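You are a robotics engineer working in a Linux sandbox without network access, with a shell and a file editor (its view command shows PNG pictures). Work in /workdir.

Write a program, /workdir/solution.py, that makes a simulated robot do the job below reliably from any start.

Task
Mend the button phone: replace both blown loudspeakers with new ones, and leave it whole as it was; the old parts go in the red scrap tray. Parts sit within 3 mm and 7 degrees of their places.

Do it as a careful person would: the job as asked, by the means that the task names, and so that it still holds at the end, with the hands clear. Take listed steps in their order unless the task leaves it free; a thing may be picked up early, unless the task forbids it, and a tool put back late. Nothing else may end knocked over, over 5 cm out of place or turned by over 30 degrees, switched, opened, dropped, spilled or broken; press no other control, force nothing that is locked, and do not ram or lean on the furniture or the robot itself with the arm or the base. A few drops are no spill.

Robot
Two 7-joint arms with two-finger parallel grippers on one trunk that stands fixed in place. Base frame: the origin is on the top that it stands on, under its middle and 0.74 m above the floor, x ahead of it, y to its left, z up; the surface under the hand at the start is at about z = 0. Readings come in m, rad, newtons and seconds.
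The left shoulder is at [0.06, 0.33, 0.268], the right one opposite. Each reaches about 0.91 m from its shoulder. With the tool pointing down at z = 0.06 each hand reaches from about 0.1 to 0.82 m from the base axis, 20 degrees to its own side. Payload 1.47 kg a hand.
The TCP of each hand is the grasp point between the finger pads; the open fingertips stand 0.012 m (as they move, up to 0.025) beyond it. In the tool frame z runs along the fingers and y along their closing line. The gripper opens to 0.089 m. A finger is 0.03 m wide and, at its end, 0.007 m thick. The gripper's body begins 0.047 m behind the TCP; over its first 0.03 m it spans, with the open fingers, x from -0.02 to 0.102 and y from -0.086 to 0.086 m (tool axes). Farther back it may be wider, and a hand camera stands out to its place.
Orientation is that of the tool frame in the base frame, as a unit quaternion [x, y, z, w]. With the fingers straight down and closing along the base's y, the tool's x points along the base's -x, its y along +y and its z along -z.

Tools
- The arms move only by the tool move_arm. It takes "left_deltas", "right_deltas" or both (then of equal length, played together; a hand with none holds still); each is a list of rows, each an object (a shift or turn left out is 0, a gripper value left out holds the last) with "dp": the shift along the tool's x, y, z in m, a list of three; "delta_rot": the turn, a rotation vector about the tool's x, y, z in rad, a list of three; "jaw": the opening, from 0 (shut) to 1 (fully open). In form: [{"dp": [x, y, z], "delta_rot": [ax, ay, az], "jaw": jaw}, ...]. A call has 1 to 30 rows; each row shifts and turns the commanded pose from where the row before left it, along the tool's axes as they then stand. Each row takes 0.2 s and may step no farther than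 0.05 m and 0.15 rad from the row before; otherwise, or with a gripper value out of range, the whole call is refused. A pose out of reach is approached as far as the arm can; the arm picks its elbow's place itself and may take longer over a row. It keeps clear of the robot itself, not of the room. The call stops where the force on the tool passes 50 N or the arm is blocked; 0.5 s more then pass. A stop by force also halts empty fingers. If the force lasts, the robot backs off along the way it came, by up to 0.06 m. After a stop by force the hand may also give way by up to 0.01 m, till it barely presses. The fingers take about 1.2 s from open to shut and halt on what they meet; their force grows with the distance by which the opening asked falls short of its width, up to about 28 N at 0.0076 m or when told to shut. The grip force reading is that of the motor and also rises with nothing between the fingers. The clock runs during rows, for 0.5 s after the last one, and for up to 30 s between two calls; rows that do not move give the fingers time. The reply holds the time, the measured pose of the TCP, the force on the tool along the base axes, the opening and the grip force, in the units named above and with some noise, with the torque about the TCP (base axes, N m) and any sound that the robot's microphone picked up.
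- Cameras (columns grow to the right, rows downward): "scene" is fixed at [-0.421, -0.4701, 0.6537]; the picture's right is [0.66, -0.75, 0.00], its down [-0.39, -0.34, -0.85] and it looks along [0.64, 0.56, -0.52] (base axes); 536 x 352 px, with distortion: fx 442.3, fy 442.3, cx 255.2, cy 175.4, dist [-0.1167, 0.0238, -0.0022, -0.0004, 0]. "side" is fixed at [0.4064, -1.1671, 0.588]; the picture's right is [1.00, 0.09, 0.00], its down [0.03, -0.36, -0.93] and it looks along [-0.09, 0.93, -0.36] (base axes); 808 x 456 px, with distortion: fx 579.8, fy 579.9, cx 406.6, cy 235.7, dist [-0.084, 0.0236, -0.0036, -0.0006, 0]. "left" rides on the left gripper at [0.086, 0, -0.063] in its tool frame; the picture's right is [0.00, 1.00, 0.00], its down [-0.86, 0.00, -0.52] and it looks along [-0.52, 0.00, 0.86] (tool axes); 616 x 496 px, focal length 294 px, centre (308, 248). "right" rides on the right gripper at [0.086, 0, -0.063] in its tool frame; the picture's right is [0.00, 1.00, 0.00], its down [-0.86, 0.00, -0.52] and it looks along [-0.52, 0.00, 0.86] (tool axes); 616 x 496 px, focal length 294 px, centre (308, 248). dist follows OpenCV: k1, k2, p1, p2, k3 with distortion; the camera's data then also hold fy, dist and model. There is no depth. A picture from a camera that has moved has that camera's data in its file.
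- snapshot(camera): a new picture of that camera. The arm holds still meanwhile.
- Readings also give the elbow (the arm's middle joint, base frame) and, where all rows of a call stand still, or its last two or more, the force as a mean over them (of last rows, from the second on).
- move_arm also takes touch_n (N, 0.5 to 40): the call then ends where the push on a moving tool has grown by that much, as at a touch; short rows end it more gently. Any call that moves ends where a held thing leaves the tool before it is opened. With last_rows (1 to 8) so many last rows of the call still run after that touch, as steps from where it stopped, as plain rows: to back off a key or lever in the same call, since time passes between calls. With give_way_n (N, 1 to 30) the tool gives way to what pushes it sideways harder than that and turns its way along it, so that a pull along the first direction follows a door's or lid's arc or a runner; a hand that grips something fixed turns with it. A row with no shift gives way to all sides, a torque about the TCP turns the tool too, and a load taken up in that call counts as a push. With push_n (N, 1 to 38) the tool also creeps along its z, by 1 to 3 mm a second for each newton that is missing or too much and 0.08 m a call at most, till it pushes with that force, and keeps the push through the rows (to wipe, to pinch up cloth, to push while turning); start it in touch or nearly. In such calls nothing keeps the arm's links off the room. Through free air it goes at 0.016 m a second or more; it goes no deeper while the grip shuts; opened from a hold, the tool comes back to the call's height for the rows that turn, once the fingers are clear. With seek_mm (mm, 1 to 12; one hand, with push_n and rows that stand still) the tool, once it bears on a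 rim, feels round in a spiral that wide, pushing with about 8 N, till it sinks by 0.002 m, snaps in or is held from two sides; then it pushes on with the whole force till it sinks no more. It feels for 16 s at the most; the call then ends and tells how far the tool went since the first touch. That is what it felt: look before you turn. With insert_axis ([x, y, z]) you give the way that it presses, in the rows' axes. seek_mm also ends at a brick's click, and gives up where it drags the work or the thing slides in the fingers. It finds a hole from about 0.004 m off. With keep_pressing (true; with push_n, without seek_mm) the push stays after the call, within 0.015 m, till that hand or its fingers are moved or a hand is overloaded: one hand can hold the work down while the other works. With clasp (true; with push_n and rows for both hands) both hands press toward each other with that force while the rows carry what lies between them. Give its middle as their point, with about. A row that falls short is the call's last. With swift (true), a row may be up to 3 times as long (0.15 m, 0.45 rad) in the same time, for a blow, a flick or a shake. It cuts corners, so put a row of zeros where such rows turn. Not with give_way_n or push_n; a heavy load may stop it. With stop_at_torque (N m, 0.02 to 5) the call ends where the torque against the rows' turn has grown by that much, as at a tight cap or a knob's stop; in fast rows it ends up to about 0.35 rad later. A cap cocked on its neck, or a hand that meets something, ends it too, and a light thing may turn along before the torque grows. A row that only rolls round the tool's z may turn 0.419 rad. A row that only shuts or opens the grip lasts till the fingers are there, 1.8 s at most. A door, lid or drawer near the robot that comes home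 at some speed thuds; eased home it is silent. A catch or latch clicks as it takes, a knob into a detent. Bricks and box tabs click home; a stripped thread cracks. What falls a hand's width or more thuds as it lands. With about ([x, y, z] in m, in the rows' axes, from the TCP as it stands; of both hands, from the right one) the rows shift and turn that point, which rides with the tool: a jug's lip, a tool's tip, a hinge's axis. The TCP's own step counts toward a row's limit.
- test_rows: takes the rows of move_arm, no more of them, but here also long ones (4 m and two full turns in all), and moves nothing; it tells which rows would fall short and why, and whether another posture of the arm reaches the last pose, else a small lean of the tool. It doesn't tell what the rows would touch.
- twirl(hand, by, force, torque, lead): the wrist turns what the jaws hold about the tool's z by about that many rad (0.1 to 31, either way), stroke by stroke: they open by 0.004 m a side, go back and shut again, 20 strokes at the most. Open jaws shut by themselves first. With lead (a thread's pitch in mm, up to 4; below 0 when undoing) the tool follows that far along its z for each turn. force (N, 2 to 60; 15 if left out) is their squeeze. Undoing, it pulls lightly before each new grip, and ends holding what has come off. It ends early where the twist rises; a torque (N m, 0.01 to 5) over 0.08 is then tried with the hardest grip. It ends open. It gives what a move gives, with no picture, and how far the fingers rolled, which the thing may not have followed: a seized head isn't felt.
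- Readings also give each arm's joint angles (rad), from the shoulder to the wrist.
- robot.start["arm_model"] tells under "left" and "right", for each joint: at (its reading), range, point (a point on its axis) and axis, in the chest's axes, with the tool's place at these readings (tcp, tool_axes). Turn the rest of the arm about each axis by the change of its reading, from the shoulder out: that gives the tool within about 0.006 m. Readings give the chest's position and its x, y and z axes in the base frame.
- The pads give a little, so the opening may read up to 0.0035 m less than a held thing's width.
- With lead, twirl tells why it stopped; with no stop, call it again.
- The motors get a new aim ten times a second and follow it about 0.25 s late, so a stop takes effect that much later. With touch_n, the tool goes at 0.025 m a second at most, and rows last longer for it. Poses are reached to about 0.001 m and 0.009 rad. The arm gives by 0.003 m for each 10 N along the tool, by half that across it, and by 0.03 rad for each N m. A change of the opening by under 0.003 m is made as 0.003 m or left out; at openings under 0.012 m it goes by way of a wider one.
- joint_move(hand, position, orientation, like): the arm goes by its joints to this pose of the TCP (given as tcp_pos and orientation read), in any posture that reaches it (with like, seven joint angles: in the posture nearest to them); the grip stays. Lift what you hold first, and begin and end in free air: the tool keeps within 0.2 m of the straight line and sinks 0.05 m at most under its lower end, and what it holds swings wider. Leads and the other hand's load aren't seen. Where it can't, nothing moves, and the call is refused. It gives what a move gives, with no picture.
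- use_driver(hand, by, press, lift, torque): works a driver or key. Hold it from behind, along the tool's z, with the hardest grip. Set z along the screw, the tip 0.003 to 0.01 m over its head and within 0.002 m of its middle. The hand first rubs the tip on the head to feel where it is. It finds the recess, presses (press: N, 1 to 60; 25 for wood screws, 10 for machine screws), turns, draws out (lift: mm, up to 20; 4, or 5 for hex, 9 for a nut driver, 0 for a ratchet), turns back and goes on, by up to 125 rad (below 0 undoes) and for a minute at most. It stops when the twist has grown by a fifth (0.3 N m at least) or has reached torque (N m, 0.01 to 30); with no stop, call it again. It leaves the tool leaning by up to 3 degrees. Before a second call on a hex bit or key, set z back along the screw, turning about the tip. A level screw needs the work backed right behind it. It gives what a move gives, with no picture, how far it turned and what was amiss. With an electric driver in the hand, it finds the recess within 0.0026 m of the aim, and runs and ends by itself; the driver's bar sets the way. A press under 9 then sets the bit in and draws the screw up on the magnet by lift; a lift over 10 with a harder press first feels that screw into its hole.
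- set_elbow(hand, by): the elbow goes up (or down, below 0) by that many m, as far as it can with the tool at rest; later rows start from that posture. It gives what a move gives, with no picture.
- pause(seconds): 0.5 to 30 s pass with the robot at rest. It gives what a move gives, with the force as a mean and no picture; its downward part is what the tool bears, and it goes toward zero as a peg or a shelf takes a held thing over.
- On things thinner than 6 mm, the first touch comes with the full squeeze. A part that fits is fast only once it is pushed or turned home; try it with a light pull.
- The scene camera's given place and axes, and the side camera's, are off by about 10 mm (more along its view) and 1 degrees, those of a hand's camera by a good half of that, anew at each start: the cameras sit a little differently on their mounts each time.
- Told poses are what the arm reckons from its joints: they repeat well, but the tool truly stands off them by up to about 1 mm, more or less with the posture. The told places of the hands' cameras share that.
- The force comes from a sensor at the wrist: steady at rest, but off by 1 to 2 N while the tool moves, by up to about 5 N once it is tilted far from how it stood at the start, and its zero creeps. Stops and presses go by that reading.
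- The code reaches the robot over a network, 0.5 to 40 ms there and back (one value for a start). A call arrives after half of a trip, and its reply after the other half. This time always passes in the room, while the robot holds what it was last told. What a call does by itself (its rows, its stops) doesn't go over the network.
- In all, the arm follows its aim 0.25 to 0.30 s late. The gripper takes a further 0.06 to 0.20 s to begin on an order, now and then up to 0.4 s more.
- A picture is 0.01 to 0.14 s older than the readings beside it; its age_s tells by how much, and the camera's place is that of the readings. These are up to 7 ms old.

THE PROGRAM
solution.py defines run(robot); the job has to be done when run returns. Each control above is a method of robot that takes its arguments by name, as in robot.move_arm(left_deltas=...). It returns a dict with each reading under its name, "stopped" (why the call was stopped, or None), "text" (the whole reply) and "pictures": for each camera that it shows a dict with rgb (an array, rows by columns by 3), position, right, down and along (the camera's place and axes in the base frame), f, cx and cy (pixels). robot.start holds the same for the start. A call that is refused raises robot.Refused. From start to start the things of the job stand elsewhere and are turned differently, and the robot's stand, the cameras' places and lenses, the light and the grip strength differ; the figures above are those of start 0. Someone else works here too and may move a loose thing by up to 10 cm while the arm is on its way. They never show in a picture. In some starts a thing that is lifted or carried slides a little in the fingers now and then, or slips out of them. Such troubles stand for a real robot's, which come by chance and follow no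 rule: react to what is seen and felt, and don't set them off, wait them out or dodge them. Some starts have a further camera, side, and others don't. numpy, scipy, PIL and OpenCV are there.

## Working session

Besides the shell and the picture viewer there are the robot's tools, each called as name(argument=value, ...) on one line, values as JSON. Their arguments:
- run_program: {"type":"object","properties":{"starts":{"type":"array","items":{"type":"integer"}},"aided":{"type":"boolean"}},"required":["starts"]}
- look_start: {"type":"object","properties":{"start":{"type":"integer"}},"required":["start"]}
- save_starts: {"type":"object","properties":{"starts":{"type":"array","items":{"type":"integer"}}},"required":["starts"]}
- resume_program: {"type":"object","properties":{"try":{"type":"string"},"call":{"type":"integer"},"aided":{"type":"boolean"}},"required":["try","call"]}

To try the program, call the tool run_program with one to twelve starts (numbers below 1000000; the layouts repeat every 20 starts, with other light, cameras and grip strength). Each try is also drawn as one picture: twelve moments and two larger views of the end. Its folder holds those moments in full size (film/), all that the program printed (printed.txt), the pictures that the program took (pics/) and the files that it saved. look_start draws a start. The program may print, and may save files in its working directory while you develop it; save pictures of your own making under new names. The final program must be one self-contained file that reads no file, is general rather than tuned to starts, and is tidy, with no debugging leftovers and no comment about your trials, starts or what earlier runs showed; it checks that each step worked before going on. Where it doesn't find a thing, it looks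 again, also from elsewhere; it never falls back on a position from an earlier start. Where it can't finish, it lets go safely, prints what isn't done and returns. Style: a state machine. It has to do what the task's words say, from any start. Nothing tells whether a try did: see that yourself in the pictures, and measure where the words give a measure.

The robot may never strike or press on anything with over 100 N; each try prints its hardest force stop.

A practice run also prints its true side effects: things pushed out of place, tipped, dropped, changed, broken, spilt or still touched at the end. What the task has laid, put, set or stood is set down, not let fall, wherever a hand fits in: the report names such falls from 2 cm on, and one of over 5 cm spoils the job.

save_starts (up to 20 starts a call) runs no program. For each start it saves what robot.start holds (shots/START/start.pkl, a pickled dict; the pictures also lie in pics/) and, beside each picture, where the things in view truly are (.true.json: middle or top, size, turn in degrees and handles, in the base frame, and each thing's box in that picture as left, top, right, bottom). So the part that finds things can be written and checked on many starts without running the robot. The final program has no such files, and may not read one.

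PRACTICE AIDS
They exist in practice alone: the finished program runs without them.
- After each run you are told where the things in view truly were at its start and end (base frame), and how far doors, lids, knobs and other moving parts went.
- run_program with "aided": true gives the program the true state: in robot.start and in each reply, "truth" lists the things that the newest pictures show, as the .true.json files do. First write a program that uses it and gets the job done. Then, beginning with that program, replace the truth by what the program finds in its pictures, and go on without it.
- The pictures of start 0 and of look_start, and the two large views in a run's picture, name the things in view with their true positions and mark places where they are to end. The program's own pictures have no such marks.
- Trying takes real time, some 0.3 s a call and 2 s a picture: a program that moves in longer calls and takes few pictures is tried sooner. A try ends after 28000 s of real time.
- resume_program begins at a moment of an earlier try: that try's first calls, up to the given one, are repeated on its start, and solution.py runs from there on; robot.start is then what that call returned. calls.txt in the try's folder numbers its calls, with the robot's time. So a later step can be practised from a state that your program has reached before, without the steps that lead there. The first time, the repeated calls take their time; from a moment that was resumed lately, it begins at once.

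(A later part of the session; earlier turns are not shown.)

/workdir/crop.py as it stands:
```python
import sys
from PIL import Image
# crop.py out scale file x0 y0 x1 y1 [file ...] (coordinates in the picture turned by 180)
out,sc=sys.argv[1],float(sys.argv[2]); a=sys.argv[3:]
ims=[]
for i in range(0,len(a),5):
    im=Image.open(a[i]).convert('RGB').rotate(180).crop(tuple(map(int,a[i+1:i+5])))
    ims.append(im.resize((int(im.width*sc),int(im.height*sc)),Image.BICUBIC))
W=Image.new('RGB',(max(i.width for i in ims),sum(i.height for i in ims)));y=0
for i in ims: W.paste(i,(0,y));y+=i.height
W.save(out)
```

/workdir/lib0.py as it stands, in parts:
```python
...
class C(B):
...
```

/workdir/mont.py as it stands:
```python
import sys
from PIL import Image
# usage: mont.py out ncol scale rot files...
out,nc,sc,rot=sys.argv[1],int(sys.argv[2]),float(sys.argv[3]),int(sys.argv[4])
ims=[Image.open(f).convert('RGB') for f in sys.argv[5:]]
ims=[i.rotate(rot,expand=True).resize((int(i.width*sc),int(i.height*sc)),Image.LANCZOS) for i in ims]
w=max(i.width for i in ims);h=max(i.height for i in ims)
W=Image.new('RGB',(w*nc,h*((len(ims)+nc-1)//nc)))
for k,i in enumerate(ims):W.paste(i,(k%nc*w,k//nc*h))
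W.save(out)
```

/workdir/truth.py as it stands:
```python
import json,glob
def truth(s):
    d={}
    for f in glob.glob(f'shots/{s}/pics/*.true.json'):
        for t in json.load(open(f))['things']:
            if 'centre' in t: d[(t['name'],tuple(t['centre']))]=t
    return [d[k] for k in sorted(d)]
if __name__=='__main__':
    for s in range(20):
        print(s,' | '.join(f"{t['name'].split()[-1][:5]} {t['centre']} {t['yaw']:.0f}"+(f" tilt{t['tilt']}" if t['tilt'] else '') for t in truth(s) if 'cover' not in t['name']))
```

resume_program(try="008_start0", call=266, aided=true)

```text
start 0: the program ran to its end; ended at 493 s after 118 calls; force stops 0; side effects: none; picture: runs/009_start0/film.png
truly, at the start (base frame, m): new loudspeaker middle [0.077, -0.058, 0.005], turned 178.0 degrees; new loudspeaker middle [0.397, 0.078, 0.005], turned 174.0 degrees; button phone body middle [0.275, 0.16, 0.024], turned -90.0 degrees; green back cover middle [0.275, 0.16, 0.038], turned -90.0 degrees; red scrap tray top [0.275, -0.225, 0.004], turned -90.0 degrees; spares board middle [0.275, -0.06, 0.004], turned -90.0 degrees; button phone leaflet middle [0.638, 0.102, 0.133], turned -96.0 degrees; red scrap tray middle [0.275, -0.225, 0.013], turned -90.0 degrees
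truly, at the end (base frame, m): new loudspeaker middle [0.077, -0.058, 0.005], turned 178.0 degrees; new loudspeaker middle [0.275, 0.111, 0.033], turned 173.0 degrees; button phone body middle [0.275, 0.16, 0.024], turned -90.0 degrees; grey inner cover middle [0.275, 0.16, 0.035], turned -90.0 degrees; green back cover middle [0.275, 0.16, 0.038], turned -90.0 degrees; blown loudspeaker middle [0.275, 0.209, 0.033], turned -90.0 degrees; blown loudspeaker middle [0.281, -0.146, 0.005], turned -90.0 degrees; red scrap tray top [0.275, -0.225, 0.004], turned -90.0 degrees; spares board middle [0.275, -0.06, 0.004], turned -90.0 degrees; red scrap tray middle [0.275, -0.225, 0.013], turned -90.0 degrees; button phone leaflet middle [0.638, 0.102, 0.133], turned -96.0 degrees
 [0.0, -0.6, 0.5]
off 0 2 at [0.5 1.5] z 0.0689 [0.2, -2.0, 0.5]
off 0 3 at [0.9 2.5] z 0.07 [-0.2, -1.7, 0.0]
off 0 -1 at [ 0.  -1.3] z 0.0699 [-0.4, 0.4, 0.0]
off 0 -2 at [ 0.3 -1.8] z 0.0699 [-0.1, -0.1, 0.1]
off 0 0 at [ 0.2 -0.2] z 0.059 [-0.1, -0.4, 0.6]
go 418.0 [0.2755, 0.1592, 0.0592] F [-2.9, 0.8, 9.0] T [0.42, 0.09, 0.06] w 0.0428 27.7
go 418.8 [0.2757, 0.1591, 0.0592] F [-5.4, 2.9, 15.6] T [0.46, 0.11, 0.07] w 0.0428 27.4
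go 419.6 [0.2756, 0.1592, 0.0593] F [-1.7, -0.2, 4.5] T [0.26, 0.05, 0.05] w 0.0428 27.2
ra 421.2 [0.2756, 0.1593, 0.0593] F [-0.2, -0.6, 0.1] T [0.08, -0.02, 0.0] w 0.056 0.2
    thick phone battery [0.275, 0.159, 0.036] -90.0 t0 | grey inner cover [0.275, 0.16, 0.035] -90.0 t0
ra 426.6 [0.3898, 0.251, 0.0265] F [-0.3, -0.4, 0.5] T [0.11, -0.04, 0.02] w 0.058 27.2
    green back cover [0.274, 0.16, 0.071] -90.0 t0
[0.2743 0.1599 0.0899]
off 0 0 at [ 0.5 -0.2] z 0.0584 [-0.4, -0.5, 0.8]
off 1 0 at [1.2 0.2] z 0.0672 [-0.7, -0.4, -0.2]
off 2 0 at [1.8 0. ] z 0.0678 [-0.5, -0.6, 0.2]
off 3 0 at [ 3.3 -0.2] z 0.0683 [0.0, -0.7, 0.5]
off -1 0 at [-0.2  0.1] z 0.0595 [1.5, 1.2, 0.2]
off -2 0 at [-1.7 -0.4] z 0.0682 [0.4, -0.6, 0.3]
off 0 1 at [0.5 0.2] z 0.0582 [-0.3, -0.6, 0.8]
off 0 2 at [-0.1  1.2] z 0.0602 [-0.3, -0.7, -0.1]
off 0 3 at [0.4 2. ] z 0.0677 [0.0, -1.4, 0.5]
off 0 -1 at [-0.1 -0.5] z 0.068 [-0.2, -0.7, -0.1]
off 0 -2 at [ 0.2 -2.5] z 0.0685 [-0.3, -1.0, 0.9]
off 0 0 at [0.4 0. ] z 0.0582 [-0.6, -0.5, 1.3]
go 485.1 [0.2755, 0.1602, 0.0582] F [-0.7, -0.5, 0.5] T [0.14, -0.03, -0.01] w 0.058 27.0
go 485.9 [0.2756, 0.1602, 0.058] F [-1.0, -0.2, 2.9] T [0.21, 0.0, 0.0] w 0.058 27.8
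go 486.7 [0.2757, 0.1601, 0.058] F [-2.1, 0.6, 6.4] T [0.24, 0.02, 0.0] w 0.058 27.3
go 487.5 [0.2756, 0.1599, 0.0579] F [-1.5, 3.4, 9.3] T [0.25, 0.03, 0.0] w 0.058 27.2
go 488.2 [0.2757, 0.1599, 0.0579] F [-3.9, 2.9, 12.4] T [0.25, 0.06, -0.01] w 0.058 27.3
go 489.0 [0.2758, 0.1599, 0.0578] F [-5.2, 3.6, 15.4] T [0.27, 0.07, -0.01] w 0.058 27.0
go 489.8 [0.2758, 0.1597, 0.0578] F [-4.5, 6.3, 18.2] T [0.29, 0.07, -0.01] w 0.058 27.9
go 490.6 [0.2753, 0.1603, 0.0569] F [-8.4, 6.4, 20.3] T [0.24, 0.07, 0.0] w 0.058 27.0 heard: snap
go 491.3 [0.2753, 0.1604, 0.0569] F [-0.3, -0.9, 0.7] T [0.2, 0.02, 0.02] w 0.058 27.3
ra 492.5 [0.2752, 0.1604, 0.0569] F [-0.2, -0.7, 0.4] T [0.11, -0.01, -0.01] w 0.0752 0.0
go 493.3 [0.275, 0.1601, 0.0902] F [-0.1, -0.8, 0.2] T [0.11, -0.01, -0.01] w 0.0752 0.0
    green back cover [0.275, 0.16, 0.038] -90.0 t0
```

```bash
cd /workdir; d=$(ls -d runs/* | tail -1); cut -c1-200 $d/printed.txt | head -36; tail -2 $d/calls.txt
```

```text
go 342.3 [0.275, 0.1601, 0.0583] F [-0.4, -0.8, 0.2] T [0.12, -0.06, 0.0] w 0.0304 0.2
go 343.1 [0.2754, 0.1599, 0.0577] F [-0.3, -1.0, 1.1] T [0.11, -0.05, 0.0] w 0.0304 0.0
go 343.8 [0.2755, 0.1599, 0.0574] F [-0.5, -0.4, 2.8] T [0.12, -0.05, 0.0] w 0.0304 0.1
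go 344.6 [0.2757, 0.1598, 0.0567] F [-1.0, 0.1, 4.5] T [0.12, -0.09, 0.0] w 0.0304 0.0
go 345.4 [0.2759, 0.1598, 0.0566] F [-1.4, 0.2, 7.7] T [0.13, -0.03, 0.0] w 0.0304 0.3
go 346.2 [0.2761, 0.1598, 0.0564] F [-2.5, 1.1, 10.6] T [0.14, -0.01, -0.01] w 0.0308 1.0
go 346.9 [0.2761, 0.1598, 0.0564] F [-2.4, 1.1, 10.7] T [0.14, 0.0, -0.01] w 0.0308 1.0
go 348.3 [0.2765, 0.1591, 0.0556] F [-2.5, 2.4, 14.2] T [0.19, 0.07, 0.0] w 0.0312 1.8
go 349.8 [0.2769, 0.1592, 0.0561] F [-3.0, 2.8, 15.7] T [0.16, 0.15, -0.01] w 0.028 0.2
go 351.1 [0.2769, 0.1594, 0.0546] F [-2.1, 5.0, 17.6] T [0.22, 0.06, -0.04] w 0.0324 2.7 heard: snap
    grey inner cover [0.275, 0.16, 0.035] -90.0 t0
ra 357.3 [0.2744, 0.3609, 0.0285] F [0.8, 1.1, 3.6] T [0.04, 0.01, 0.0] w 0.0428 27.6
    thick phone battery [0.275, 0.16, 0.067] -90.0 t0
[0.2756 0.1599 0.0897]
off 0 0 at [0. 0.] z 0.059 [-0.4, -0.6, 0.3]
off 1 0 at [ 1.1 -0.1] z 0.0603 [-0.8, -0.2, 0.1]
off 2 0 at [2.1 0.2] z 0.0611 [-0.9, -0.5, 0.2]
off 3 0 at [ 3.7 -0.2] z 0.0618 [-0.4, -0.5, 0.7]
off -1 0 at [-0.3  0. ] z 0.0597 [0.4, -0.7, -0.6]
off -2 0 at [-1.8 -0.2] z 0.0684 [-0.1, -0.5, -0.4]
off 0 1 at [0.1 0.6] z 0.059 [0.0, -0.6, 0.5]
off 0 2 at [0.5 1.5] z 0.0689 [0.2, -2.0, 0.5]
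off 0 3 at [0.9 2.5] z 0.07 [-0.2, -1.7, 0.0]
off 0 -1 at [ 0.  -1.3] z 0.0699 [-0.4, 0.4, 0.0]
off 0 -2 at [ 0.3 -1.8] z 0.0699 [-0.1, -0.1, 0.1]
off 0 0 at [ 0.2 -0.2] z 0.059 [-0.1, -0.4, 0.6]
go 418.0 [0.2755, 0.1592, 0.0592] F [-2.9, 0.8, 9.0] T [0.42, 0.09, 0.06] w 0.0428 27.7
go 418.8 [0.2757, 0.1591, 0.0592] F [-5.4, 2.9, 15.6] T [0.46, 0.11, 0.07] w 0.0428 27.4
go 419.6 [0.2756, 0.1592, 0.0593] F [-1.7, -0.2, 4.5] T [0.26, 0.05, 0.05] w 0.0428 27.2
ra 421.2 [0.2756, 0.1593, 0.0593] F [-0.2, -0.6, 0.1] T [0.08, -0.02, 0.0] w 0.056 0.2
    thick phone battery [0.275, 0.159, 0.036] -90.0 t0 | grey inner cover [0.275, 0.16, 0.035] -90.0 t0
ra 426.6 [0.3898, 0.251, 0.0265] F [-0.3, -0.4, 0.5] T [0.11, -0.04, 0.02] w 0.058 27.2
    green back cover [0.274, 0.16, 0.071] -90.0 t0
[0.2743 0.1599 0.0899]
off 0 0 at [ 0.5 -0.2] z 0.0584 [-0.4, -0.5, 0.8]
off 1 0 at [1.2 0.2] z 0.0672 [-0.7, -0.4, -0.2]
383 493.3 s move_arm
384 493.3 s snapshot
```

```bash
cd /workdir; python3 -c "
import pickle,numpy as np
for s in range(20):
    d=pickle.load(open(f'shots/{s}/start.pkl','rb'))
    print(s,d['left_tcp_pos'],d['left_orientation'],d['left_joint angles'][6],d['right_tcp_pos'],d['right_orientation'],d['right_joint angles'][6],d['pictures']['left']['f'],d['pictures']['right']['f'],list(d['pictures']))
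"
```

```text
0 [0.3912, 0.2468, 0.2757] [0.0, 1.0, -0.001, 0.0] -2.414 [0.3893, -0.0434, 0.2992] [0.0, 1.0, 0.0, 0.0] -2.433 293.5 293.5 ['scene', 'right', 'left', 'side']
1 [0.4115, 0.4029, 0.3047] [0.0, 1.0, 0.0, 0.0] 2.819 [0.3889, -0.044, 0.3302] [0.0, 1.0, 0.0, 0.001] -2.435 293.5 293.5 ['scene', 'right', 'left', 'side']
2 [0.4298, 0.4891, 0.3489] [0.0, 1.0, 0.0, 0.0] 2.553 [0.4633, -0.0035, 0.2465] [0.0, 1.0, 0.0, 0.001] -2.429 293.5 293.5 ['scene', 'right', 'left', 'side']
3 [0.3896, -0.0402, 0.2704] [0.0, 1.0, 0.0, 0.0] -2.292 [0.4107, -0.4943, 0.3419] [0.0, 1.0, 0.0, 0.0] 2.534 293.5 293.5 ['scene', 'right', 'left', 'side']
4 [0.33, 0.2102, 0.3505] [0.0, 1.0, 0.001, -0.001] -2.423 [0.4557, -0.0796, 0.2433] [-0.005, 1.0, -0.002, 0.001] -2.585 293.5 293.5 ['scene', 'right', 'left', 'side']
5 [0.5567, 0.3427, 0.2453] [-0.001, 1.0, 0.001, 0.0] -2.644 [0.4615, -0.0326, 0.2701] [0.0, 1.0, 0.0, 0.0] -2.492 293.5 293.5 ['scene', 'right', 'left', 'side']
6 [0.4078, 0.329, 0.3404] [0.001, 1.0, 0.0, -0.001] -2.513 [0.3813, -0.0894, 0.3045] [0.0, 1.0, 0.0, 0.0] -2.47 293.5 293.5 ['scene', 'right', 'left', 'side']
7 [0.4325, 0.3954, 0.2525] [0.0, 1.0, 0.0, 0.0] 2.84 [0.4609, -0.0343, 0.2581] [0.0, 1.0, 0.001, 0.0] -2.484 293.5 293.5 ['scene', 'right', 'left', 'side']
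8 [0.4171, 0.3732, 0.2875] [0.0, 1.0, 0.0, 0.0] 2.752 [0.3862, -0.0648, 0.325] [0.0, 1.0, 0.0, 0.0] -2.464 293.5 293.5 ['scene', 'right', 'left', 'side']
9 [0.3987, 0.3157, 0.2813] [0.0, 1.0, 0.0, 0.0] -2.615 [0.4627, 0.017, 0.3172] [0.001, 1.0, 0.0, 0.0] -2.405 293.5 293.5 ['scene', 'right', 'left', 'side']
10 [0.4513, 0.339, 0.2788] [-0.001, 1.0, -0.001, 0.0] 2.824 [0.4579, -0.0687, 0.2489] [0.0, 1.0, 0.0, 0.0] -2.559 293.5 293.5 ['scene', 'right', 'left', 'side']
11 [0.3914, 0.4014, 0.3299] [-0.001, 1.0, 0.0, 0.0] 2.777 [0.3885, -0.0506, 0.2959] [0.0, 1.0, -0.001, 0.0] -2.445 293.5 293.5 ['scene', 'right', 'left', 'side']
12 [0.3909, 0.2484, 0.3241] [-0.001, 1.0, -0.001, 0.0] -2.506 [0.459, -0.0631, 0.2595] [0.0, 1.0, 0.0, 0.0] -2.548 293.5 293.5 ['scene', 'right', 'left', 'side']
13 [0.3418, 0.1905, 0.3394] [0.001, 1.0, 0.0, 0.0] -2.487 [0.3672, -0.1361, 0.3077] [0.0, 1.0, 0.0, 0.0] -2.459 293.5 293.5 ['scene', 'right', 'left', 'side']
14 [0.4016, 0.23, 0.335] [0.0, 1.0, 0.0, 0.001] -2.36 [0.3826, -0.0804, 0.3441] [0.0, 1.0, 0.0, -0.001] -2.463 293.5 293.5 ['scene', 'right', 'left', 'side']
15 [0.3386, 0.1961, 0.351] [0.001, 1.0, 0.0, 0.0] -2.429 [0.4543, -0.0884, 0.2691] [0.0, 1.0, 0.0, 0.0] -2.595 293.5 293.5 ['scene', 'right', 'left', 'side']
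16 [0.3593, 0.3727, 0.315] [-0.001, 1.0, 0.0, 0.0] 2.616 [0.4621, -0.0184, 0.2806] [0.0, 1.0, -0.001, 0.0] -2.464 293.5 293.5 ['scene', 'right', 'left', 'side']
17 [0.365, 0.2835, 0.3506] [0.001, 1.0, 0.0, 0.0] -2.519 [0.463, -0.0091, 0.345] [0.001, 1.0, 0.0, 0.0] -2.449 293.5 293.5 ['scene', 'right', 'left', 'side']
18 [0.5108, 0.4105, 0.2617] [0.001, 1.0, -0.001, 0.001] 2.234 [0.4608, -0.0451, 0.2608] [0.0, 1.0, 0.0, 0.0] -2.519 293.5 293.5 ['scene', 'right', 'left', 'side']
19 [0.3566, 0.2947, 0.349] [0.0, 1.0, 0.0, 0.0] -2.588 [0.3899, -0.0368, 0.3351] [0.0, 1.0, 0.0, 0.0] -2.423 293.5 293.5 ['scene', 'right', 'left', 'side']
```

```bash
cd /workdir; python3 -c "
import pickle,numpy as np,glob
from scipy.spatial.transform import Rotation as Rot
def M(d,pic,h):
    R=Rot.from_quat(d[h+'_orientation']).as_matrix(); C=np.array([pic['right'],pic['down'],pic['along']]).T
    return np.r_[R.T@(pic['position']-np.array(d[h+'_tcp_pos'])),(R.T@C)[:,2],(R.T@C)[0,0]]
A=[]
for s in range(20):
    d=pickle.load(open(f'shots/{s}/start.pkl','rb'))
    for h in('left','right'): A.append(M(d,d['pictures'][h],h))
    if s in(1,2,3,18): print(d['left_joint angles'],d['left_elbow'],d['right_joint angles'])
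np.set_printoptions(precision=5,suppress=True)
A=np.array(A);print(A.mean(0),A.std(0))
A=[]
for f in glob.glob('runs/*/*.pkl'):
    d=pickle.load(open(f,'rb'))
    if 'r0' not in f: A.append(M(d['last'],d['pic'],'left'))
A=np.array(A);print(len(A),A.mean(0),A.std(0),np.arctan2(-A.mean(0)[3],A.mean(0)[5]))
"
```

```text
[-0.559, -0.429, 0.29, 2.218, 0.122, 1.339, 2.819] [0.003, 0.2771, 0.5551] [0.646, -0.148, 0.065, 1.908, 0.009, 1.381, -2.435]
[-1.183, -0.332, 0.644, 1.955, 0.199, 1.459, 2.553] [0.068, 0.2658, 0.559] [0.442, 0.155, 0.257, 1.805, -0.042, 1.185, -2.429]
[0.712, 0.063, 0.136, 1.845, -0.009, 1.234, -2.292] [0.109, 0.2791, 0.557] [-1.075, -0.367, 0.522, 2.025, 0.182, 1.44, 2.534]
[1.147, 1.056, -1.92, 1.927, 0.969, 1.679, 2.234] [0.206, 0.126, 0.428] [0.511, 0.054, 0.108, 1.883, -0.005, 1.204, -2.519]
[ 0.08613  0.00003 -0.06295 -0.51726  0.00031  0.85584 -0.0002 ] [0.00048 0.00042 0.00028 0.00084 0.00113 0.00053 0.00085]
42 [ 0.08615 -0.00047 -0.06304 -0.5175  -0.00048  0.85569  0.00013] [0.0004  0.00032 0.00022 0.00074 0.00083 0.00045 0.00085] 0.5439205150961064
```

```bash
cd /workdir; python3 -c "
import pickle,numpy as np,glob
from scipy.spatial.transform import Rotation as Rot
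np.set_printoptions(precision=2,suppress=True,linewidth=200)
M0=Rot.from_euler('y',-0.5439).as_matrix()@np.array([[0,-1,0],[1,0,0],[0,0,1.]])
def M(d,pic,h):
    R=Rot.from_quat(d[h+'_orientation']).as_matrix(); C=np.array([pic['right'],pic['down'],pic['along']]).T
    return (R.T@(pic['position']-np.array(d[h+'_tcp_pos']))-[0.086,0,-0.063])*1000,Rot.from_matrix(R.T@C@M0.T).as_rotvec()*1000
for f in sorted(glob.glob('runs/00[2456]*/*.pkl'))[:34]:
    d=pickle.load(open(f,'rb'))
    if 'r0' not in f: print(f[5:],*M(d['last'],d['pic'],'left'),d['last']['left_tcp_pos'],d['last']['left_orientation'])
for s in range(8):
    d=pickle.load(open(f'shots/{s}/start.pkl','rb'))
    print(s,*M(d,d['pictures']['left'],'left'),*M(d,d['pictures']['right'],'right'))
"
```

```text
002_start0/leaf.pkl [-0.06 -0.08  0.13] [-0.63  0.35 -1.44] [0.4996, 0.1156, 0.2908] [0.051, 0.984, -0.008, 0.173]
002_start0/leaf0.pkl [-0.56 -0.14  0.27] [ 1.3  -1.23  0.21] [0.6436, 0.2019, 0.2597] [0.051, 0.983, -0.008, 0.173]
002_start0/leaf1.pkl [-0.55 -0.51  0.35] [-0.24 -1.23 -0.74] [0.6229, 0.0021, 0.2607] [0.052, 0.983, -0.01, 0.175]
002_start0/leaf2.pkl [-0.57 -0.12 -0.09] [-0.83  0.98  0.83] [0.5556, 0.0082, 0.1598] [0.052, 0.983, -0.012, 0.177]
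002_start0/leaf3.pkl [-0.27  0.23 -0.05] [ 0.31 -0.24  0.51] [0.5771, 0.2082, 0.1602] [0.051, 0.983, -0.008, 0.174]
002_start0/ph0.pkl [-0.29  0.09 -0.02] [-1.28 -0.8   0.76] [0.2774, 0.1596, 0.1135] [-0.003, 1.0, -0.001, -0.004]
002_start0/ph1.pkl [-0.32 -0.23 -0.75] [-0.44  0.72 -0.53] [0.3154, 0.1593, 0.1117] [0.002, 0.962, -0.001, -0.271]
002_start0/ph2.pkl [ 0.   -0.1   0.43] [-0.73 -0.64  0.82] [0.2371, 0.1603, 0.1036] [-0.001, 0.974, 0.0, 0.227]
004_start0/g0.pkl [ 0.67 -0.31  0.16] [ 1.28 -0.99  1.21] [0.2754, 0.16, 0.0565] [0.708, -0.706, -0.001, 0.004]
004_start0/g1.pkl [ 0.09 -0.47 -0.28] [ 2.26  1.34 -0.51] [0.2741, 0.1605, 0.1199] [0.707, -0.707, 0.002, -0.001]
004_start0/g2.pkl [ 0.31 -1.01 -0.02] [ 0.98 -0.63 -0.4 ] [0.3898, 0.2509, 0.1205] [-0.707, 0.707, 0.001, 0.0]
004_start0/ph0.pkl [-0.43 -0.1  -0.47] [ 0.38 -0.35 -1.29] [0.2827, 0.16, 0.1053] [0.001, 1.0, -0.001, 0.001]
004_start0/ph1.pkl [-0.17 -0.26 -0.34] [ 0.28 -1.14  0.68] [0.3163, 0.1599, 0.0911] [0.001, 0.963, 0.001, -0.271]
004_start0/ph2.pkl [-0.14 -0.02  0.34] [ 0.31 -0.56 -0.34] [0.2382, 0.1597, 0.1031] [-0.001, 0.975, 0.001, 0.224]
004_start0/ph3.pkl [ 0.77 -0.49 -0.23] [0.68 1.43 0.16] [0.2755, 0.1681, 0.1051] [0.707, -0.707, 0.002, 0.001]
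005_start0/g0.pkl [ 0.45 -0.79 -0.29] [ 1.68 -0.45 -0.86] [0.2745, 0.1595, 0.0581] [0.707, -0.707, 0.003, 0.002]
005_start0/g1.pkl [ 0.5  -0.62  0.1 ] [ 0.58  0.03 -0.43] [0.2746, 0.1607, 0.0904] [0.707, -0.707, -0.001, 0.001]
005_start0/g2.pkl [-0.01 -0.72  0.02] [-0.17  0.49 -1.16] [0.2753, 0.2103, 0.0565] [0.708, -0.706, 0.002, -0.001]
005_start0/g3.pkl [ 0.3  -0.83  0.1 ] [ 1.28  0.79 -1.47] [0.2748, 0.2103, 0.0898] [0.708, -0.706, 0.001, -0.001]
005_start0/ph0.pkl [-0.45 -0.22 -0.26] [-0.55 -0.29 -0.63] [0.2844, 0.1594, 0.1043] [0.0, 1.0, 0.003, -0.002]
005_start0/ph3.pkl [ 0.45 -0.62  0.1 ] [ 1.27 -0.08 -0.81] [0.2748, 0.1689, 0.105] [0.71, -0.705, 0.001, 0.004]
006_start0/g2.pkl [ 0.27 -0.32 -0.13] [1.55 0.76 0.2 ] [0.2749, 0.1107, 0.0576] [0.71, -0.705, 0.005, -0.002]
006_start0/g3.pkl [ 0.38 -0.33 -0.26] [ 2.09 -1.24 -0.13] [0.2749, 0.1107, 0.09] [-0.705, 0.709, 0.001, -0.003]
006_start0/n0.pkl [ 0.29 -0.93 -0.08] [ 1.3   0.54 -0.3 ] [0.3981, 0.0784, 0.0704] [-0.706, 0.708, -0.001, 0.0]
006_start0/n1.pkl [ 0.79 -0.83  0.02] [ 1.68 -1.57 -0.56] [0.3966, 0.0788, 0.0895] [-0.706, 0.708, -0.001, 0.0]
006_start0/n2.pkl [ 0.4  -0.78  0.  ] [ 0.66  0.7  -0.37] [0.2743, 0.11, 0.0894] [0.707, -0.707, 0.001, -0.001]
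006_start0/n3.pkl [ 0.56 -0.64 -0.12] [ 1.57  0.27 -0.59] [0.2749, 0.1104, 0.0581] [0.707, -0.707, 0.0, 0.004]
006_start0/ph0.pkl [-0.63  0.12 -0.27] [-0.32  0.23  0.64] [0.2832, 0.1598, 0.106] [-0.002, 1.0, -0.001, 0.001]
006_start0/ph1.pkl [-0.35 -0.21  0.11] [ 0.82 -0.32 -0.06] [0.2417, 0.1603, 0.1049] [0.002, 0.98, 0.002, 0.199]
006_start0/ph3.pkl [ 0.5  -0.64 -0.  ] [1.06 0.47 0.28] [0.2751, 0.1108, 0.0898] [0.707, -0.707, -0.002, 0.002]
006_start0/t0.pkl [ 0.24 -0.24 -0.09] [1.11 1.5  1.14] [0.275, -0.1465, 0.0888] [-0.706, 0.708, 0.002, 0.002]
006_start0/t1.pkl [ 0.03 -0.71  0.06] [ 1.91 -0.82  0.96] [0.2755, -0.1472, 0.0875] [0.709, -0.705, -0.001, -0.001]
0 [-0.6  -0.53 -0.3 ] [-0.69 -0.4  -0.87] [ 0.4 -0.2  0.2] [-0.82 -1.1  -0.18]
1 [ 0.1 -0.6  0. ] [-1.26 -0.46  0.68] [ 0.17  0.1  -0.17] [-1.48  1.29  0.24]
2 [ 0.5 -0.7 -0.2] [ 0.35  0.43 -0.25] [0.27 0.2  0.13] [-0.33  0.9   0.01]
3 [ 0.8  0.6 -0.2] [-0.29  1.37 -1.53] [-0.1  0.4  0.1] [-0.21  0.7  -1.19]
4 [-0.37  0.63  0.07] [ 0.87 -0.27 -0.59] [ 0.18 -0.29  0.53] [-1.12 -0.88  0.83]
5 [ 0.3  0.9 -0.1] [0.79 0.12 0.37] [ 0.  -0.3  0. ] [-0.71  0.07  0.07]
6 [ 1.13  0.33 -0.13] [ 0.82 -0.32 -0.1 ] [-0.   0.2  0.3] [ 0.37 -0.16  0.8 ]
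7 [-0.9  0.2  0. ] [-2.02  0.07  1.81] [ 0.1  -0.27  0.1 ] [-0.79 -0.11  2.29]
```

```bash
cd /workdir; mkdir -p src; cat > src/a_geom.py <<'E'
"""Mend the button phone: open it, swap both loudspeakers, close it again.

The hand cameras find every thing by fitting a model of its top face.  A state
machine (class Job) takes one part after the other to its next place, and looks
and feels after each step whether that has worked.

Lengths are in m, angles in rad, poses are 4 x 4 matrices in the base frame.
A part's frame lies in the middle of its top face, with z up and x toward the
end that is marked in red.
"""
from dataclasses import dataclass, field

import cv2
import numpy as np
from scipy import ndimage, optimize
from scipy.spatial.transform import Rotation

UP = np.array([0.0, 0.0, 1.0])


class Trouble(Exception):
    """A step did not work as it should."""


# ---------------------------------------------------------------- geometry

def frame(position=(0, 0, 0), turn=(0, 0, 0)):
    """The pose with this position and rotation vector."""
    pose = np.eye(4)
    pose[:3, :3] = Rotation.from_rotvec(turn).as_matrix()
    pose[:3, 3] = position
    return pose


def flat(x, y, z, yaw):
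    """The pose of a thing that lies level."""
    return frame((x, y, z), (0, 0, yaw))


def inverse(pose):
    back = np.eye(4)
    back[:3, :3] = pose[:3, :3].T
    back[:3, 3] = -pose[:3, :3].T @ pose[:3, 3]
    return back


def apply(pose, points):
    return np.asarray(points) @ pose[:3, :3].T + pose[:3, 3]


def shifted(pose, shift):
    """The pose moved along the base axes."""
    return frame(shift) @ pose


def at_height(pose, z):
    return shifted(pose, (0, 0, z - pose[2, 3]))


def turn_of(pose):
    return Rotation.from_matrix(pose[:3, :3]).as_rotvec()


def yaw_of(pose):
    return np.arctan2(pose[1, 0], pose[0, 0])


def tilt_of(pose):
    return np.arccos(np.clip(abs(pose[2, 2]), 0, 1))


def gap(a, b):
    """Distance and angle between two poses."""
    return np.linalg.norm(a[:3, 3] - b[:3, 3]), np.linalg.norm(turn_of(inverse(a) @ b))


def apart(a, b):
    """Level distance between two poses."""
    return np.linalg.norm(a[:2, 3] - b[:2, 3])


def wrap(angle):
    return (angle + np.pi) % (2 * np.pi) - np.pi


def hand_pose(position, heading, lean=(0, 0, 0)):
    """The tool pointing down, its camera standing out toward heading."""
    return flat(*position, heading) @ frame(turn=(np.pi, 0, 0)) @ frame(turn=lean)


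def heading_and_lean(pose):
    """The inverse of hand_pose."""
    axis = np.cross(-UP, pose[:3, 2])
    swing = axis / max(np.linalg.norm(axis), 1e-12) * tilt_of(pose)
    upright = frame(turn=-swing) @ pose
    return yaw_of(upright), upright[:3, :3].T @ swing
E
cat > src/e_arm.py <<'E'


# ---------------------------------------------------------------- arms

SHOULDERS = {"left": np.array([0.06, 0.33]), "right": np.array([0.06, -0.33])}
FULL_OPENING = 0.089
WRIST_RANGE = np.radians(150)


def fingertip(opening):
    """How far the fingertips stand beyond the TCP."""
    return np.interp(opening, [0, 0.022, 0.03, 0.04, 0.05, 0.06, 0.075, 0.089],
                     [0.0248, 0.0255, 0.0252, 0.0245, 0.0232, 0.0213, 0.0177, 0.0127])


class Arm:
    """One arm with its gripper and camera, moved to absolute poses."""

    def __init__(self, robot, side):
        self.robot, self.side = robot, side
        self.reading = robot.start
        self.mount = CAMERA_MOUNT.copy()
        self.calibrated = False
        self.aim = self.pose            # estimate of the commanded pose
        self.doubt = 1.0                # its variance, relative to that of one reading
        wrist = self.read("joint angles")[6] * (1 if side == "left" else -1)
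        expected = self.azimuth(self.aim) + wrist
        self.heading = expected + wrap(heading_and_lean(self.aim)[0] - expected)

    def read(self, name):
        return self.reading[f"{self.side}_{name}"]

    @property
    def pose(self):
        return frame(self.read("tcp_pos"), Rotation.from_quat(self.read("orientation")).as_rotvec())

    @property
    def opening(self):
        return self.read("grip_width")

    @property
    def force(self):
        return np.array(self.read("contact_force"))

    def azimuth(self, pose):
        x, y = pose[:2, 3] - SHOULDERS[self.side]
        return np.arctan2(y, x)

    def twist(self, pose):
        """About how far the wrist has to roll from its middle for this pose."""
        return wrap(heading_and_lean(pose)[0] - self.azimuth(pose))

    def path(self, targets, step, turn_step=0.14):
        """Poses at short steps through the targets, and the heading at their end."""
        poses, last, heading = [self.aim], self.aim, self.heading
        for target in targets:
            lean, new_lean = heading_and_lean(last)[1], heading_and_lean(target)[1]
            roll = wrap(heading_and_lean(target)[0] - heading)
            if abs(roll) > 0.3:
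                roll = self.azimuth(target) + self.twist(target) - heading
            shift = target[:3, 3] - last[:3, 3]
            angle = abs(roll) + np.linalg.norm(new_lean - lean)
            count = max(1, int(np.ceil(max(np.linalg.norm(shift) / step, angle / turn_step))))
            for part in np.arange(1, count + 1) / count:
                poses.append(hand_pose(last[:3, 3] + part * shift, heading + part * roll,
                                       lean + part * (new_lean - lean)))
            last, heading = target, heading + roll
        return poses, heading

    @staticmethod
    def rows(poses):
        steps = [inverse(a) @ b for a, b in zip(poses, poses[1:])]
        return [{"dp": s[:3, 3].tolist(), "delta_rot": turn_of(s).tolist()} for s in steps]

    def reaches(self, *targets):
        """Whether the arm can go through these poses; nothing moves."""
        for step, turn_step in ((0.1, 0.4), (0.2, 0.8), (0.4, 1.5)):
            rows = self.rows(self.path(targets, step, turn_step)[0])
            if len(rows) <= 30:
                try:
                    return "fall short" not in self.robot.test_rows(
                        **{f"{self.side}_deltas": rows})["text"]
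                except self.robot.Refused:
                    break
        return False

    def send(self, rows, **options):
        self.reading = self.robot.move_arm(**{f"{self.side}_deltas": rows}, **options)
        return self.reading["stopped"]

    def follow(self, target, step, opening=None, rest=0, **options):
        """Go straight toward the target; returns why the move was cut short, or None."""
        poses, heading = self.path([target], step)
        rows = self.rows(poses + [poses[-1]] * rest)
        if opening is not None:
            rows[0]["jaw"] = opening / FULL_OPENING
        stopped = None
        while rows and not stopped:
            stopped, rows = self.send(rows[:30], **options), rows[30:]
        if stopped:
            way = target[:3, 3] - self.aim[:3, 3]
            done = (self.pose - self.aim)[:3, 3] @ way / max(way @ way, 1e-12)
            if gap(self.aim, target)[1] < 0.05:
                self.aim = shifted(self.aim, np.clip(done, 0, 1) * way)
            else:
                self.aim = self.pose
            self.doubt += 1
            heading = self.heading + np.clip(done, 0, 1) * (heading - self.heading)
        else:
            self.doubt += 0.05 + (gap(self.aim, target)[0] / 0.1) ** 2
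            self.aim = target
        self.heading = heading + wrap(heading_and_lean(self.aim)[0] - heading)
        return stopped

    def move(self, target, step=0.04, opening=None, rest=0):
        """Go through free air, and make sure of the arrival."""
        stopped = self.follow(target, step, opening, rest)
        distance, angle = gap(self.pose, self.aim)
        missed = distance > 0.004 or angle > 0.03
        gain = 1.0 if missed else self.doubt / (self.doubt + 1)
        error = inverse(self.aim) @ self.pose
        self.aim = self.aim @ frame(gain * error[:3, 3], gain * turn_of(error))
        self.doubt = gain
        if stopped or missed:
            raise Trouble(f"the {self.side} hand did not arrive ({stopped or 'out of reach'})")

    def feel(self, target, force=3.0, step=0.002):
        """Go slowly toward the target; returns whether something was met."""
        return bool(self.follow(target, step, touch_n=force))

    def set_opening(self, opening):
        self.send([{"jaw": opening / FULL_OPENING}])

    def heard(self, sound):
        return any(line.startswith("heard") and sound in line
                   for line in self.reading["text"].splitlines())

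    def look(self):
        picture = self.robot.snapshot(camera=self.side)["pictures"][self.side]
        return View(picture, self.pose, self.mount, self.opening)
E
cat > dev_hooks.py <<'E'

import pickle as _pk, time as _time
_n=[0]; TAG=['']
def _look(self):
    r=self.robot.snapshot(camera=self.side); picture=r["pictures"][self.side]
    _n[0]+=1
    ok,buf=cv2.imencode('.png',np.asarray(picture['rgb'])[:,:,::-1])
    d={'pic':{k:v for k,v in picture.items() if k!='rgb'},'png':buf,'pose':self.pose,'mount':self.mount,'opening':self.opening,'side':self.side,'truth':r.get('truth'),'tag':TAG[0],'keys':list(r)}
    _pk.dump(d,open('v%03d.pkl'%_n[0],'wb'))
    return View(picture,self.pose,self.mount,self.opening)
Arm.look=_look
E
cat > e9.py <<'E'
CAMERA_MOUNT=frame((0.086,0,-0.063),(0,-0.5439,0))@frame(turn=(0,0,np.pi/2))
class View:
    def __init__(s,*a): pass
def gaze(target,dist,heading,pitch):
    T=hand_pose((0,0,0),heading,(0,pitch,0)); C=T@CAMERA_MOUNT
    return shifted(T,np.array(target)-C[:3,2]*dist-C[:3,3])
def run(robot):
    things={}
    def note(L):
        for t in L or []:
            if 'centre' in t: things[(t['name'],tuple(t['centre']))]=t
    note(robot.start['truth'])
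    A={s:Arm(robot,s) for s in('left','right')}
    for s,y in(('right',-0.2),('left',0.2)):
        a=A[s]; a.move(at_height(a.aim,max(0.33,a.aim[2,3])))
    order=sorted(A,key=lambda s:abs(A[s].aim[1,3]))
    for s in order:
        a=A[s]; y=0.18 if s=='left' else -0.18
        try: a.move(gaze((0.29,y,0),0.41,np.pi,0.544))
        except Trouble as e: print(e,a.reading['text'])
    for s in order: TAG[0]='survey'; A[s].look()
    cov=[t for t in things.values() if 'back' in t['name']][0]
    c=np.array(cov['centre']); c[2]=0.046; yaw=np.radians(cov['yaw'])
    for s in A:
        a=A[s]; sg=1 if s=='left' else -1
        az=np.radians(40 if s!=('left' if c[1]>0 else 'right') and not(s=='left' and c[1]<-0.1) else 0)*sg
        p=SHOULDERS[s]+0.28*np.array([np.cos(az),np.sin(az)])
        a.move(hand_pose((*p,0.33),az+sg*2.0)); print(s,a.read('joint angles'))
    a=A['left' if c[1]>0 else 'right']
    hs=[h for h in (yaw,yaw+np.pi)]
    h0=min(hs,key=lambda h:abs(a.twist(hand_pose(c,h))))
    a.move(hand_pose((*c[:2],0.3),h0))
    for dh,d,pitch in((0,0.15,0),(1.4,0.16,0),(-1.4,0.16,0),(0,0.16,0.6)):
        T=gaze(c,d,h0+dh,pitch)
        try:
            a.move(T,rest=1); TAG[0]='cal'; a.look()
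        except Trouble as e: print(e,a.reading['text'])
        print(np.round(np.degrees(a.twist(T))),a.read('joint angles'),a.reading['t'])
    a.move(hand_pose((*c[:2],0.13),h0))
    for t in things.values():
        if 'new' in t['name']:
            p=np.array(t['centre'])
            ok=[(b.side,int(h),b.reaches(hand_pose((*p[:2],0.13),np.radians(h)),hand_pose((*p[:2],0.03),np.radians(h)))) for b in (a,) for h in range(-180,180,45)]
            print(p,[(h) for s,h,o in ok if o])
            hh=sorted([h for s,h,o in ok if o],key=lambda h:abs(wrap(np.radians(h)-h0)))
            if not hh: continue
            h=np.radians(hh[0])
            try:
                a.move(hand_pose((*p[:2],0.13),h))
                for pitch,d in((0.5,0.16),(0,0.14)):
                    a.move(gaze(p,d,h,pitch),rest=1); TAG[0]='spk'; a.look()
                a.move(hand_pose((*p[:2],0.13),h))
            except Trouble as e: print(e,[l for l in a.reading['text'].split('\n') if 'short' in l])
E
cat src/a_geom.py <(sed -n 1,1p e9.py) src/e_arm.py dev_hooks.py e9.py > solution.py
```

```text
(no output)
```

run_program(starts=[0,1,3,18], aided=true)

```text
start 0: the program ran to its end; ended at 52 s after 42 calls; force stops 0; side effects: none; picture: runs/010_start0/film.png
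truly, at the start (base frame, m): new loudspeaker middle [0.077, -0.058, 0.005], turned 178.0 degrees; new loudspeaker middle [0.397, 0.078, 0.005], turned 174.0 degrees; button phone body middle [0.275, 0.16, 0.024], turned -90.0 degrees; green back cover middle [0.275, 0.16, 0.038], turned -90.0 degrees; red scrap tray top [0.275, -0.225, 0.004], turned -90.0 degrees; spares board middle [0.275, -0.06, 0.004], turned -90.0 degrees; button phone leaflet middle [0.638, 0.102, 0.133], turned -96.0 degrees; red scrap tray middle [0.275, -0.225, 0.013], turned -90.0 degrees
truly, at the end (base frame, m): new loudspeaker middle [0.077, -0.058, 0.005], turned 178.0 degrees; new loudspeaker middle [0.397, 0.078, 0.005], turned 174.0 degrees; button phone body middle [0.275, 0.16, 0.024], turned -90.0 degrees; green back cover middle [0.275, 0.16, 0.038], turned -90.0 degrees; red scrap tray top [0.275, -0.225, 0.004], turned -90.0 degrees; spares board middle [0.275, -0.06, 0.004], turned -90.0 degrees; button phone leaflet middle [0.638, 0.102, 0.133], turned -96.0 degrees; red scrap tray middle [0.275, -0.225, 0.013], turned -90.0 degrees
left [-0.501, -0.733, 0.335, 2.328, 0.222, 1.524, 1.742]
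right [-1.639, -0.892, 0.578, 2.309, 0.438, 1.628, 1.477]
-53.0 [0.646, -0.532, -0.002, 2.894, 0.003, 0.78, -0.93] 32.5
29.0 [0.396, -0.564, 0.309, 2.868, 0.22, 0.827, 0.34] 35.5
-132.0 [0.908, -0.536, -0.272, 2.855, -0.192, 0.813, -2.168] 40.5
-60.0 [0.572, -0.77, -0.613, 3.108, 0.307, 0.67, -1.716] 44.3
[ 0.077 -0.058  0.005] []
[0.397 0.078 0.005] [-180, -135, -90, -45, 0, 45, 90, 135]

start 1: the program ran to its end; ended at 52 s after 47 calls; force stops 0; side effects: none; picture: runs/010_start1/film.png
truly, at the start (base frame, m): new loudspeaker middle [0.368, 0.085, 0.005], turned 137.0 degrees; new loudspeaker middle [0.327, -0.031, 0.013], turned 176.0 degrees; button phone body middle [0.275, 0.16, 0.024], turned -90.0 degrees; green back cover middle [0.275, 0.16, 0.038], turned -90.0 degrees; red scrap tray top [0.275, -0.225, 0.004], turned -90.0 degrees; button phone leaflet middle [0.525, 0.102, 0.133], turned -94.0 degrees; spares board middle [0.273, -0.059, 0.004], turned -105.0 degrees; red scrap tray middle [0.275, -0.225, 0.013], turned -90.0 degrees
truly, at the end (base frame, m): new loudspeaker middle [0.368, 0.085, 0.005], turned 137.0 degrees; new loudspeaker middle [0.327, -0.031, 0.013], turned 176.0 degrees; button phone body middle [0.275, 0.16, 0.024], turned -90.0 degrees; green back cover middle [0.275, 0.16, 0.038], turned -90.0 degrees; red scrap tray top [0.275, -0.225, 0.004], turned -90.0 degrees; spares board middle [0.273, -0.059, 0.004], turned -105.0 degrees; red scrap tray middle [0.275, -0.225, 0.013], turned -90.0 degrees; button phone leaflet middle [0.525, 0.102, 0.133], turned -94.0 degrees
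left [-0.672, -0.78, 0.436, 2.321, 0.302, 1.552, 1.642]
right [-1.628, -0.883, 0.576, 2.304, 0.431, 1.625, 1.484]
-53.0 [0.51, -0.543, 0.154, 2.894, 0.113, 0.789, -1.011] 26.1
29.0 [0.265, -0.583, 0.445, 2.859, 0.323, 0.852, 0.258] 29.2
-132.0 [0.766, -0.517, -0.117, 2.854, -0.079, 0.806, -2.246] 34.2
-60.0 [0.475, -0.724, -0.459, 3.1, 0.478, 0.7, -1.827] 38.1
[0.368 0.085 0.005] [-180, -135, -90, -45, 0, 45, 90, 135]
[ 0.327 -0.031  0.013] [-180, -135, -90, -45, 0, 45, 90, 135]

start 3: the program ran to its end; ended at 50 s after 42 calls; force stops 0; side effects: none; picture: runs/010_start3/film.png
truly, at the start (base frame, m): new loudspeaker middle [0.119, -0.209, 0.005], turned 42.0 degrees; new loudspeaker middle [0.332, -0.394, 0.005], turned -124.0 degrees; button phone body middle [0.223, -0.117, 0.024], turned -45.0 degrees; green back cover middle [0.223, -0.117, 0.038], turned -45.0 degrees; red scrap tray top [0.495, -0.389, 0.004], turned -45.0 degrees; button phone leaflet middle [0.413, -0.024, 0.133], turned -42.0 degrees; spares board middle [0.378, -0.272, 0.004], turned -45.0 degrees; red scrap tray middle [0.495, -0.389, 0.013], turned -45.0 degrees
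truly, at the end (base frame, m): new loudspeaker middle [0.119, -0.209, 0.005], turned 42.0 degrees; new loudspeaker middle [0.332, -0.394, 0.005], turned -124.0 degrees; button phone body middle [0.223, -0.117, 0.024], turned -45.0 degrees; green back cover middle [0.223, -0.117, 0.038], turned -45.0 degrees; red scrap tray top [0.495, -0.389, 0.004], turned -45.0 degrees; spares board middle [0.378, -0.272, 0.004], turned -45.0 degrees; red scrap tray middle [0.495, -0.389, 0.013], turned -45.0 degrees; button phone leaflet middle [0.413, -0.024, 0.133], turned -42.0 degrees
left [-1.126, -0.988, 0.654, 2.285, 0.532, 1.71, 1.356]
right [-0.698, -0.792, 0.449, 2.325, 0.319, 1.553, 1.625]
84.0 [0.805, -0.539, 0.094, 2.896, 0.072, 0.785, -1.52] 28.0
163.0 [1.082, -0.552, -0.183, 2.873, -0.133, 0.817, -2.737] 31.0
2.0 [0.548, -0.613, 0.407, 2.883, 0.309, 0.855, -0.274] 36.0
92.0 [1.002, -0.377, -0.672, 2.791, 0.401, 0.935, -2.244] 39.9
[ 0.119 -0.209  0.005] []
[ 0.332 -0.394  0.005] [-180, -135, -90, -45, 0, 45, 90, 135]

start 18: the program crashed; ended at 38 s after 18 calls; force stops 0; side effects: none; picture: runs/010_start18/film.png
truly, at the start (base frame, m): new loudspeaker middle [0.212, -0.064, 0.013], turned -59.0 degrees; new loudspeaker middle [0.047, 0.096, 0.005], turned 79.0 degrees; button phone body middle [0.225, 0.16, 0.024], turned -90.0 degrees; green back cover middle [0.225, 0.16, 0.038], turned -90.0 degrees; red scrap tray top [0.225, -0.225, 0.004], turned -90.0 degrees; button phone leaflet middle [0.547, 0.143, 0.133], turned -104.0 degrees; spares board middle [0.247, -0.045, 0.004], turned -78.0 degrees; red scrap tray middle [0.225, -0.225, 0.013], turned -90.0 degrees
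truly, at the end (base frame, m): new loudspeaker middle [0.212, -0.064, 0.013], turned -59.0 degrees; new loudspeaker middle [0.047, 0.096, 0.005], turned 79.0 degrees; button phone body middle [0.225, 0.16, 0.024], turned -90.0 degrees; green back cover middle [0.225, 0.16, 0.038], turned -90.0 degrees; red scrap tray top [0.225, -0.225, 0.004], turned -90.0 degrees; spares board middle [0.247, -0.045, 0.004], turned -78.0 degrees; button phone leaflet middle [0.547, 0.143, 0.133], turned -104.0 degrees; red scrap tray middle [0.225, -0.225, 0.013], turned -90.0 degrees
left [2.018, 0.983, -2.498, 2.295, 0.536, 1.709, 1.349]
right [-1.73, -0.93, 0.62, 2.297, 0.487, 1.663, 1.412]
-46.0 [2.845, 1.395, -2.044, 2.899, 1.07, 1.51, -1.653] 27.0
37.0 [2.742, 1.628, -2.026, 2.866, 1.154, 1.744, -0.314] 30.0
-125.0 [2.998, 1.131, -2.161, 2.894, 0.902, 1.279, -2.896] 35.0
the left hand did not arrive (out of reach) t: 38.3
left_tcp_pos: [0.226, 0.1955, 0.1081]
left_orientation: [-0.584, 0.776, -0.144, -0.191]
left_contact_force: [0.1, -0.3, -0.1]
left_wrist_torque: [0.03, 0.03, -0.04]
left_grip_width: 0.0887
left_grip_force: 0.0
left_joint angles: [2.653, 1.077, -2.379, 3.047, 1.096, 1.477, -2.363]
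left_elbow: [-0.1353, 0.1849, 0.4409]
left hand out of reach, approached as far as the arm can: row 13 (row 13: the arm would meet the robot's body; short by 0.003 m and 0.105 rad)
right_tcp_pos: [0.2765, -0.5107, 0.3298]
right_orientation: [-0.223, 0.975, 0.001, 0.0]
right_contact_force: [0.2, 0.0, 0.3]
right_wrist_torque: [0.0, 0.04, 0.01]
right_grip_width: 0.0887
right_grip_force: 0.1
right_joint angles: [-1.744, -0.939, 0.625, 2.297, 0.494, 1.67, 1.403]
right_elbow: [0.127, -0.127, 0.4761]
left joints allow a turn about the tool's z of: [0.349, -4.712]
chest position: [-0.0001, -0.0, 0.2681]
chest axes: [[1.0, 0.0, 0.0], [0.0, 1.0, 0.0], [0.0, 0.0, 1.0]]
-53.0 [2.653, 1.077, -2.379, 3.047, 1.096, 1.477, -2.363] 38.3
Traceback (most recent call last):
  File "solution.py", line 287, in run
    a.move(hand_pose((*c[:2],0.13),h0))
    ~~~~~~^^^^^^^^^^^^^^^^^^^^^^^^^^^^^
  File "solution.py", line 214, in move
    stopped = self.follow(target, step, opening, rest)
  File "solution.py", line 196, in follow
    stopped, rows = self.send(rows[:30], **options), rows[30:]
                    ~~~~~~~~~^^^^^^^^^^^^^^^^^^^^^^
  File "solution.py", line 185, in send
    self.reading = self.robot.move_arm(**{f"{self.side}_deltas": rows}, **options)
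                   ~~~~~~~~~~~~~~~~~~~^^^^^^^^^^^^^^^^^^^^^^^^^^^^^^^^^^^^^^^^^^^^
Refused: row 1 steps farther than a row can; nothing moved
```

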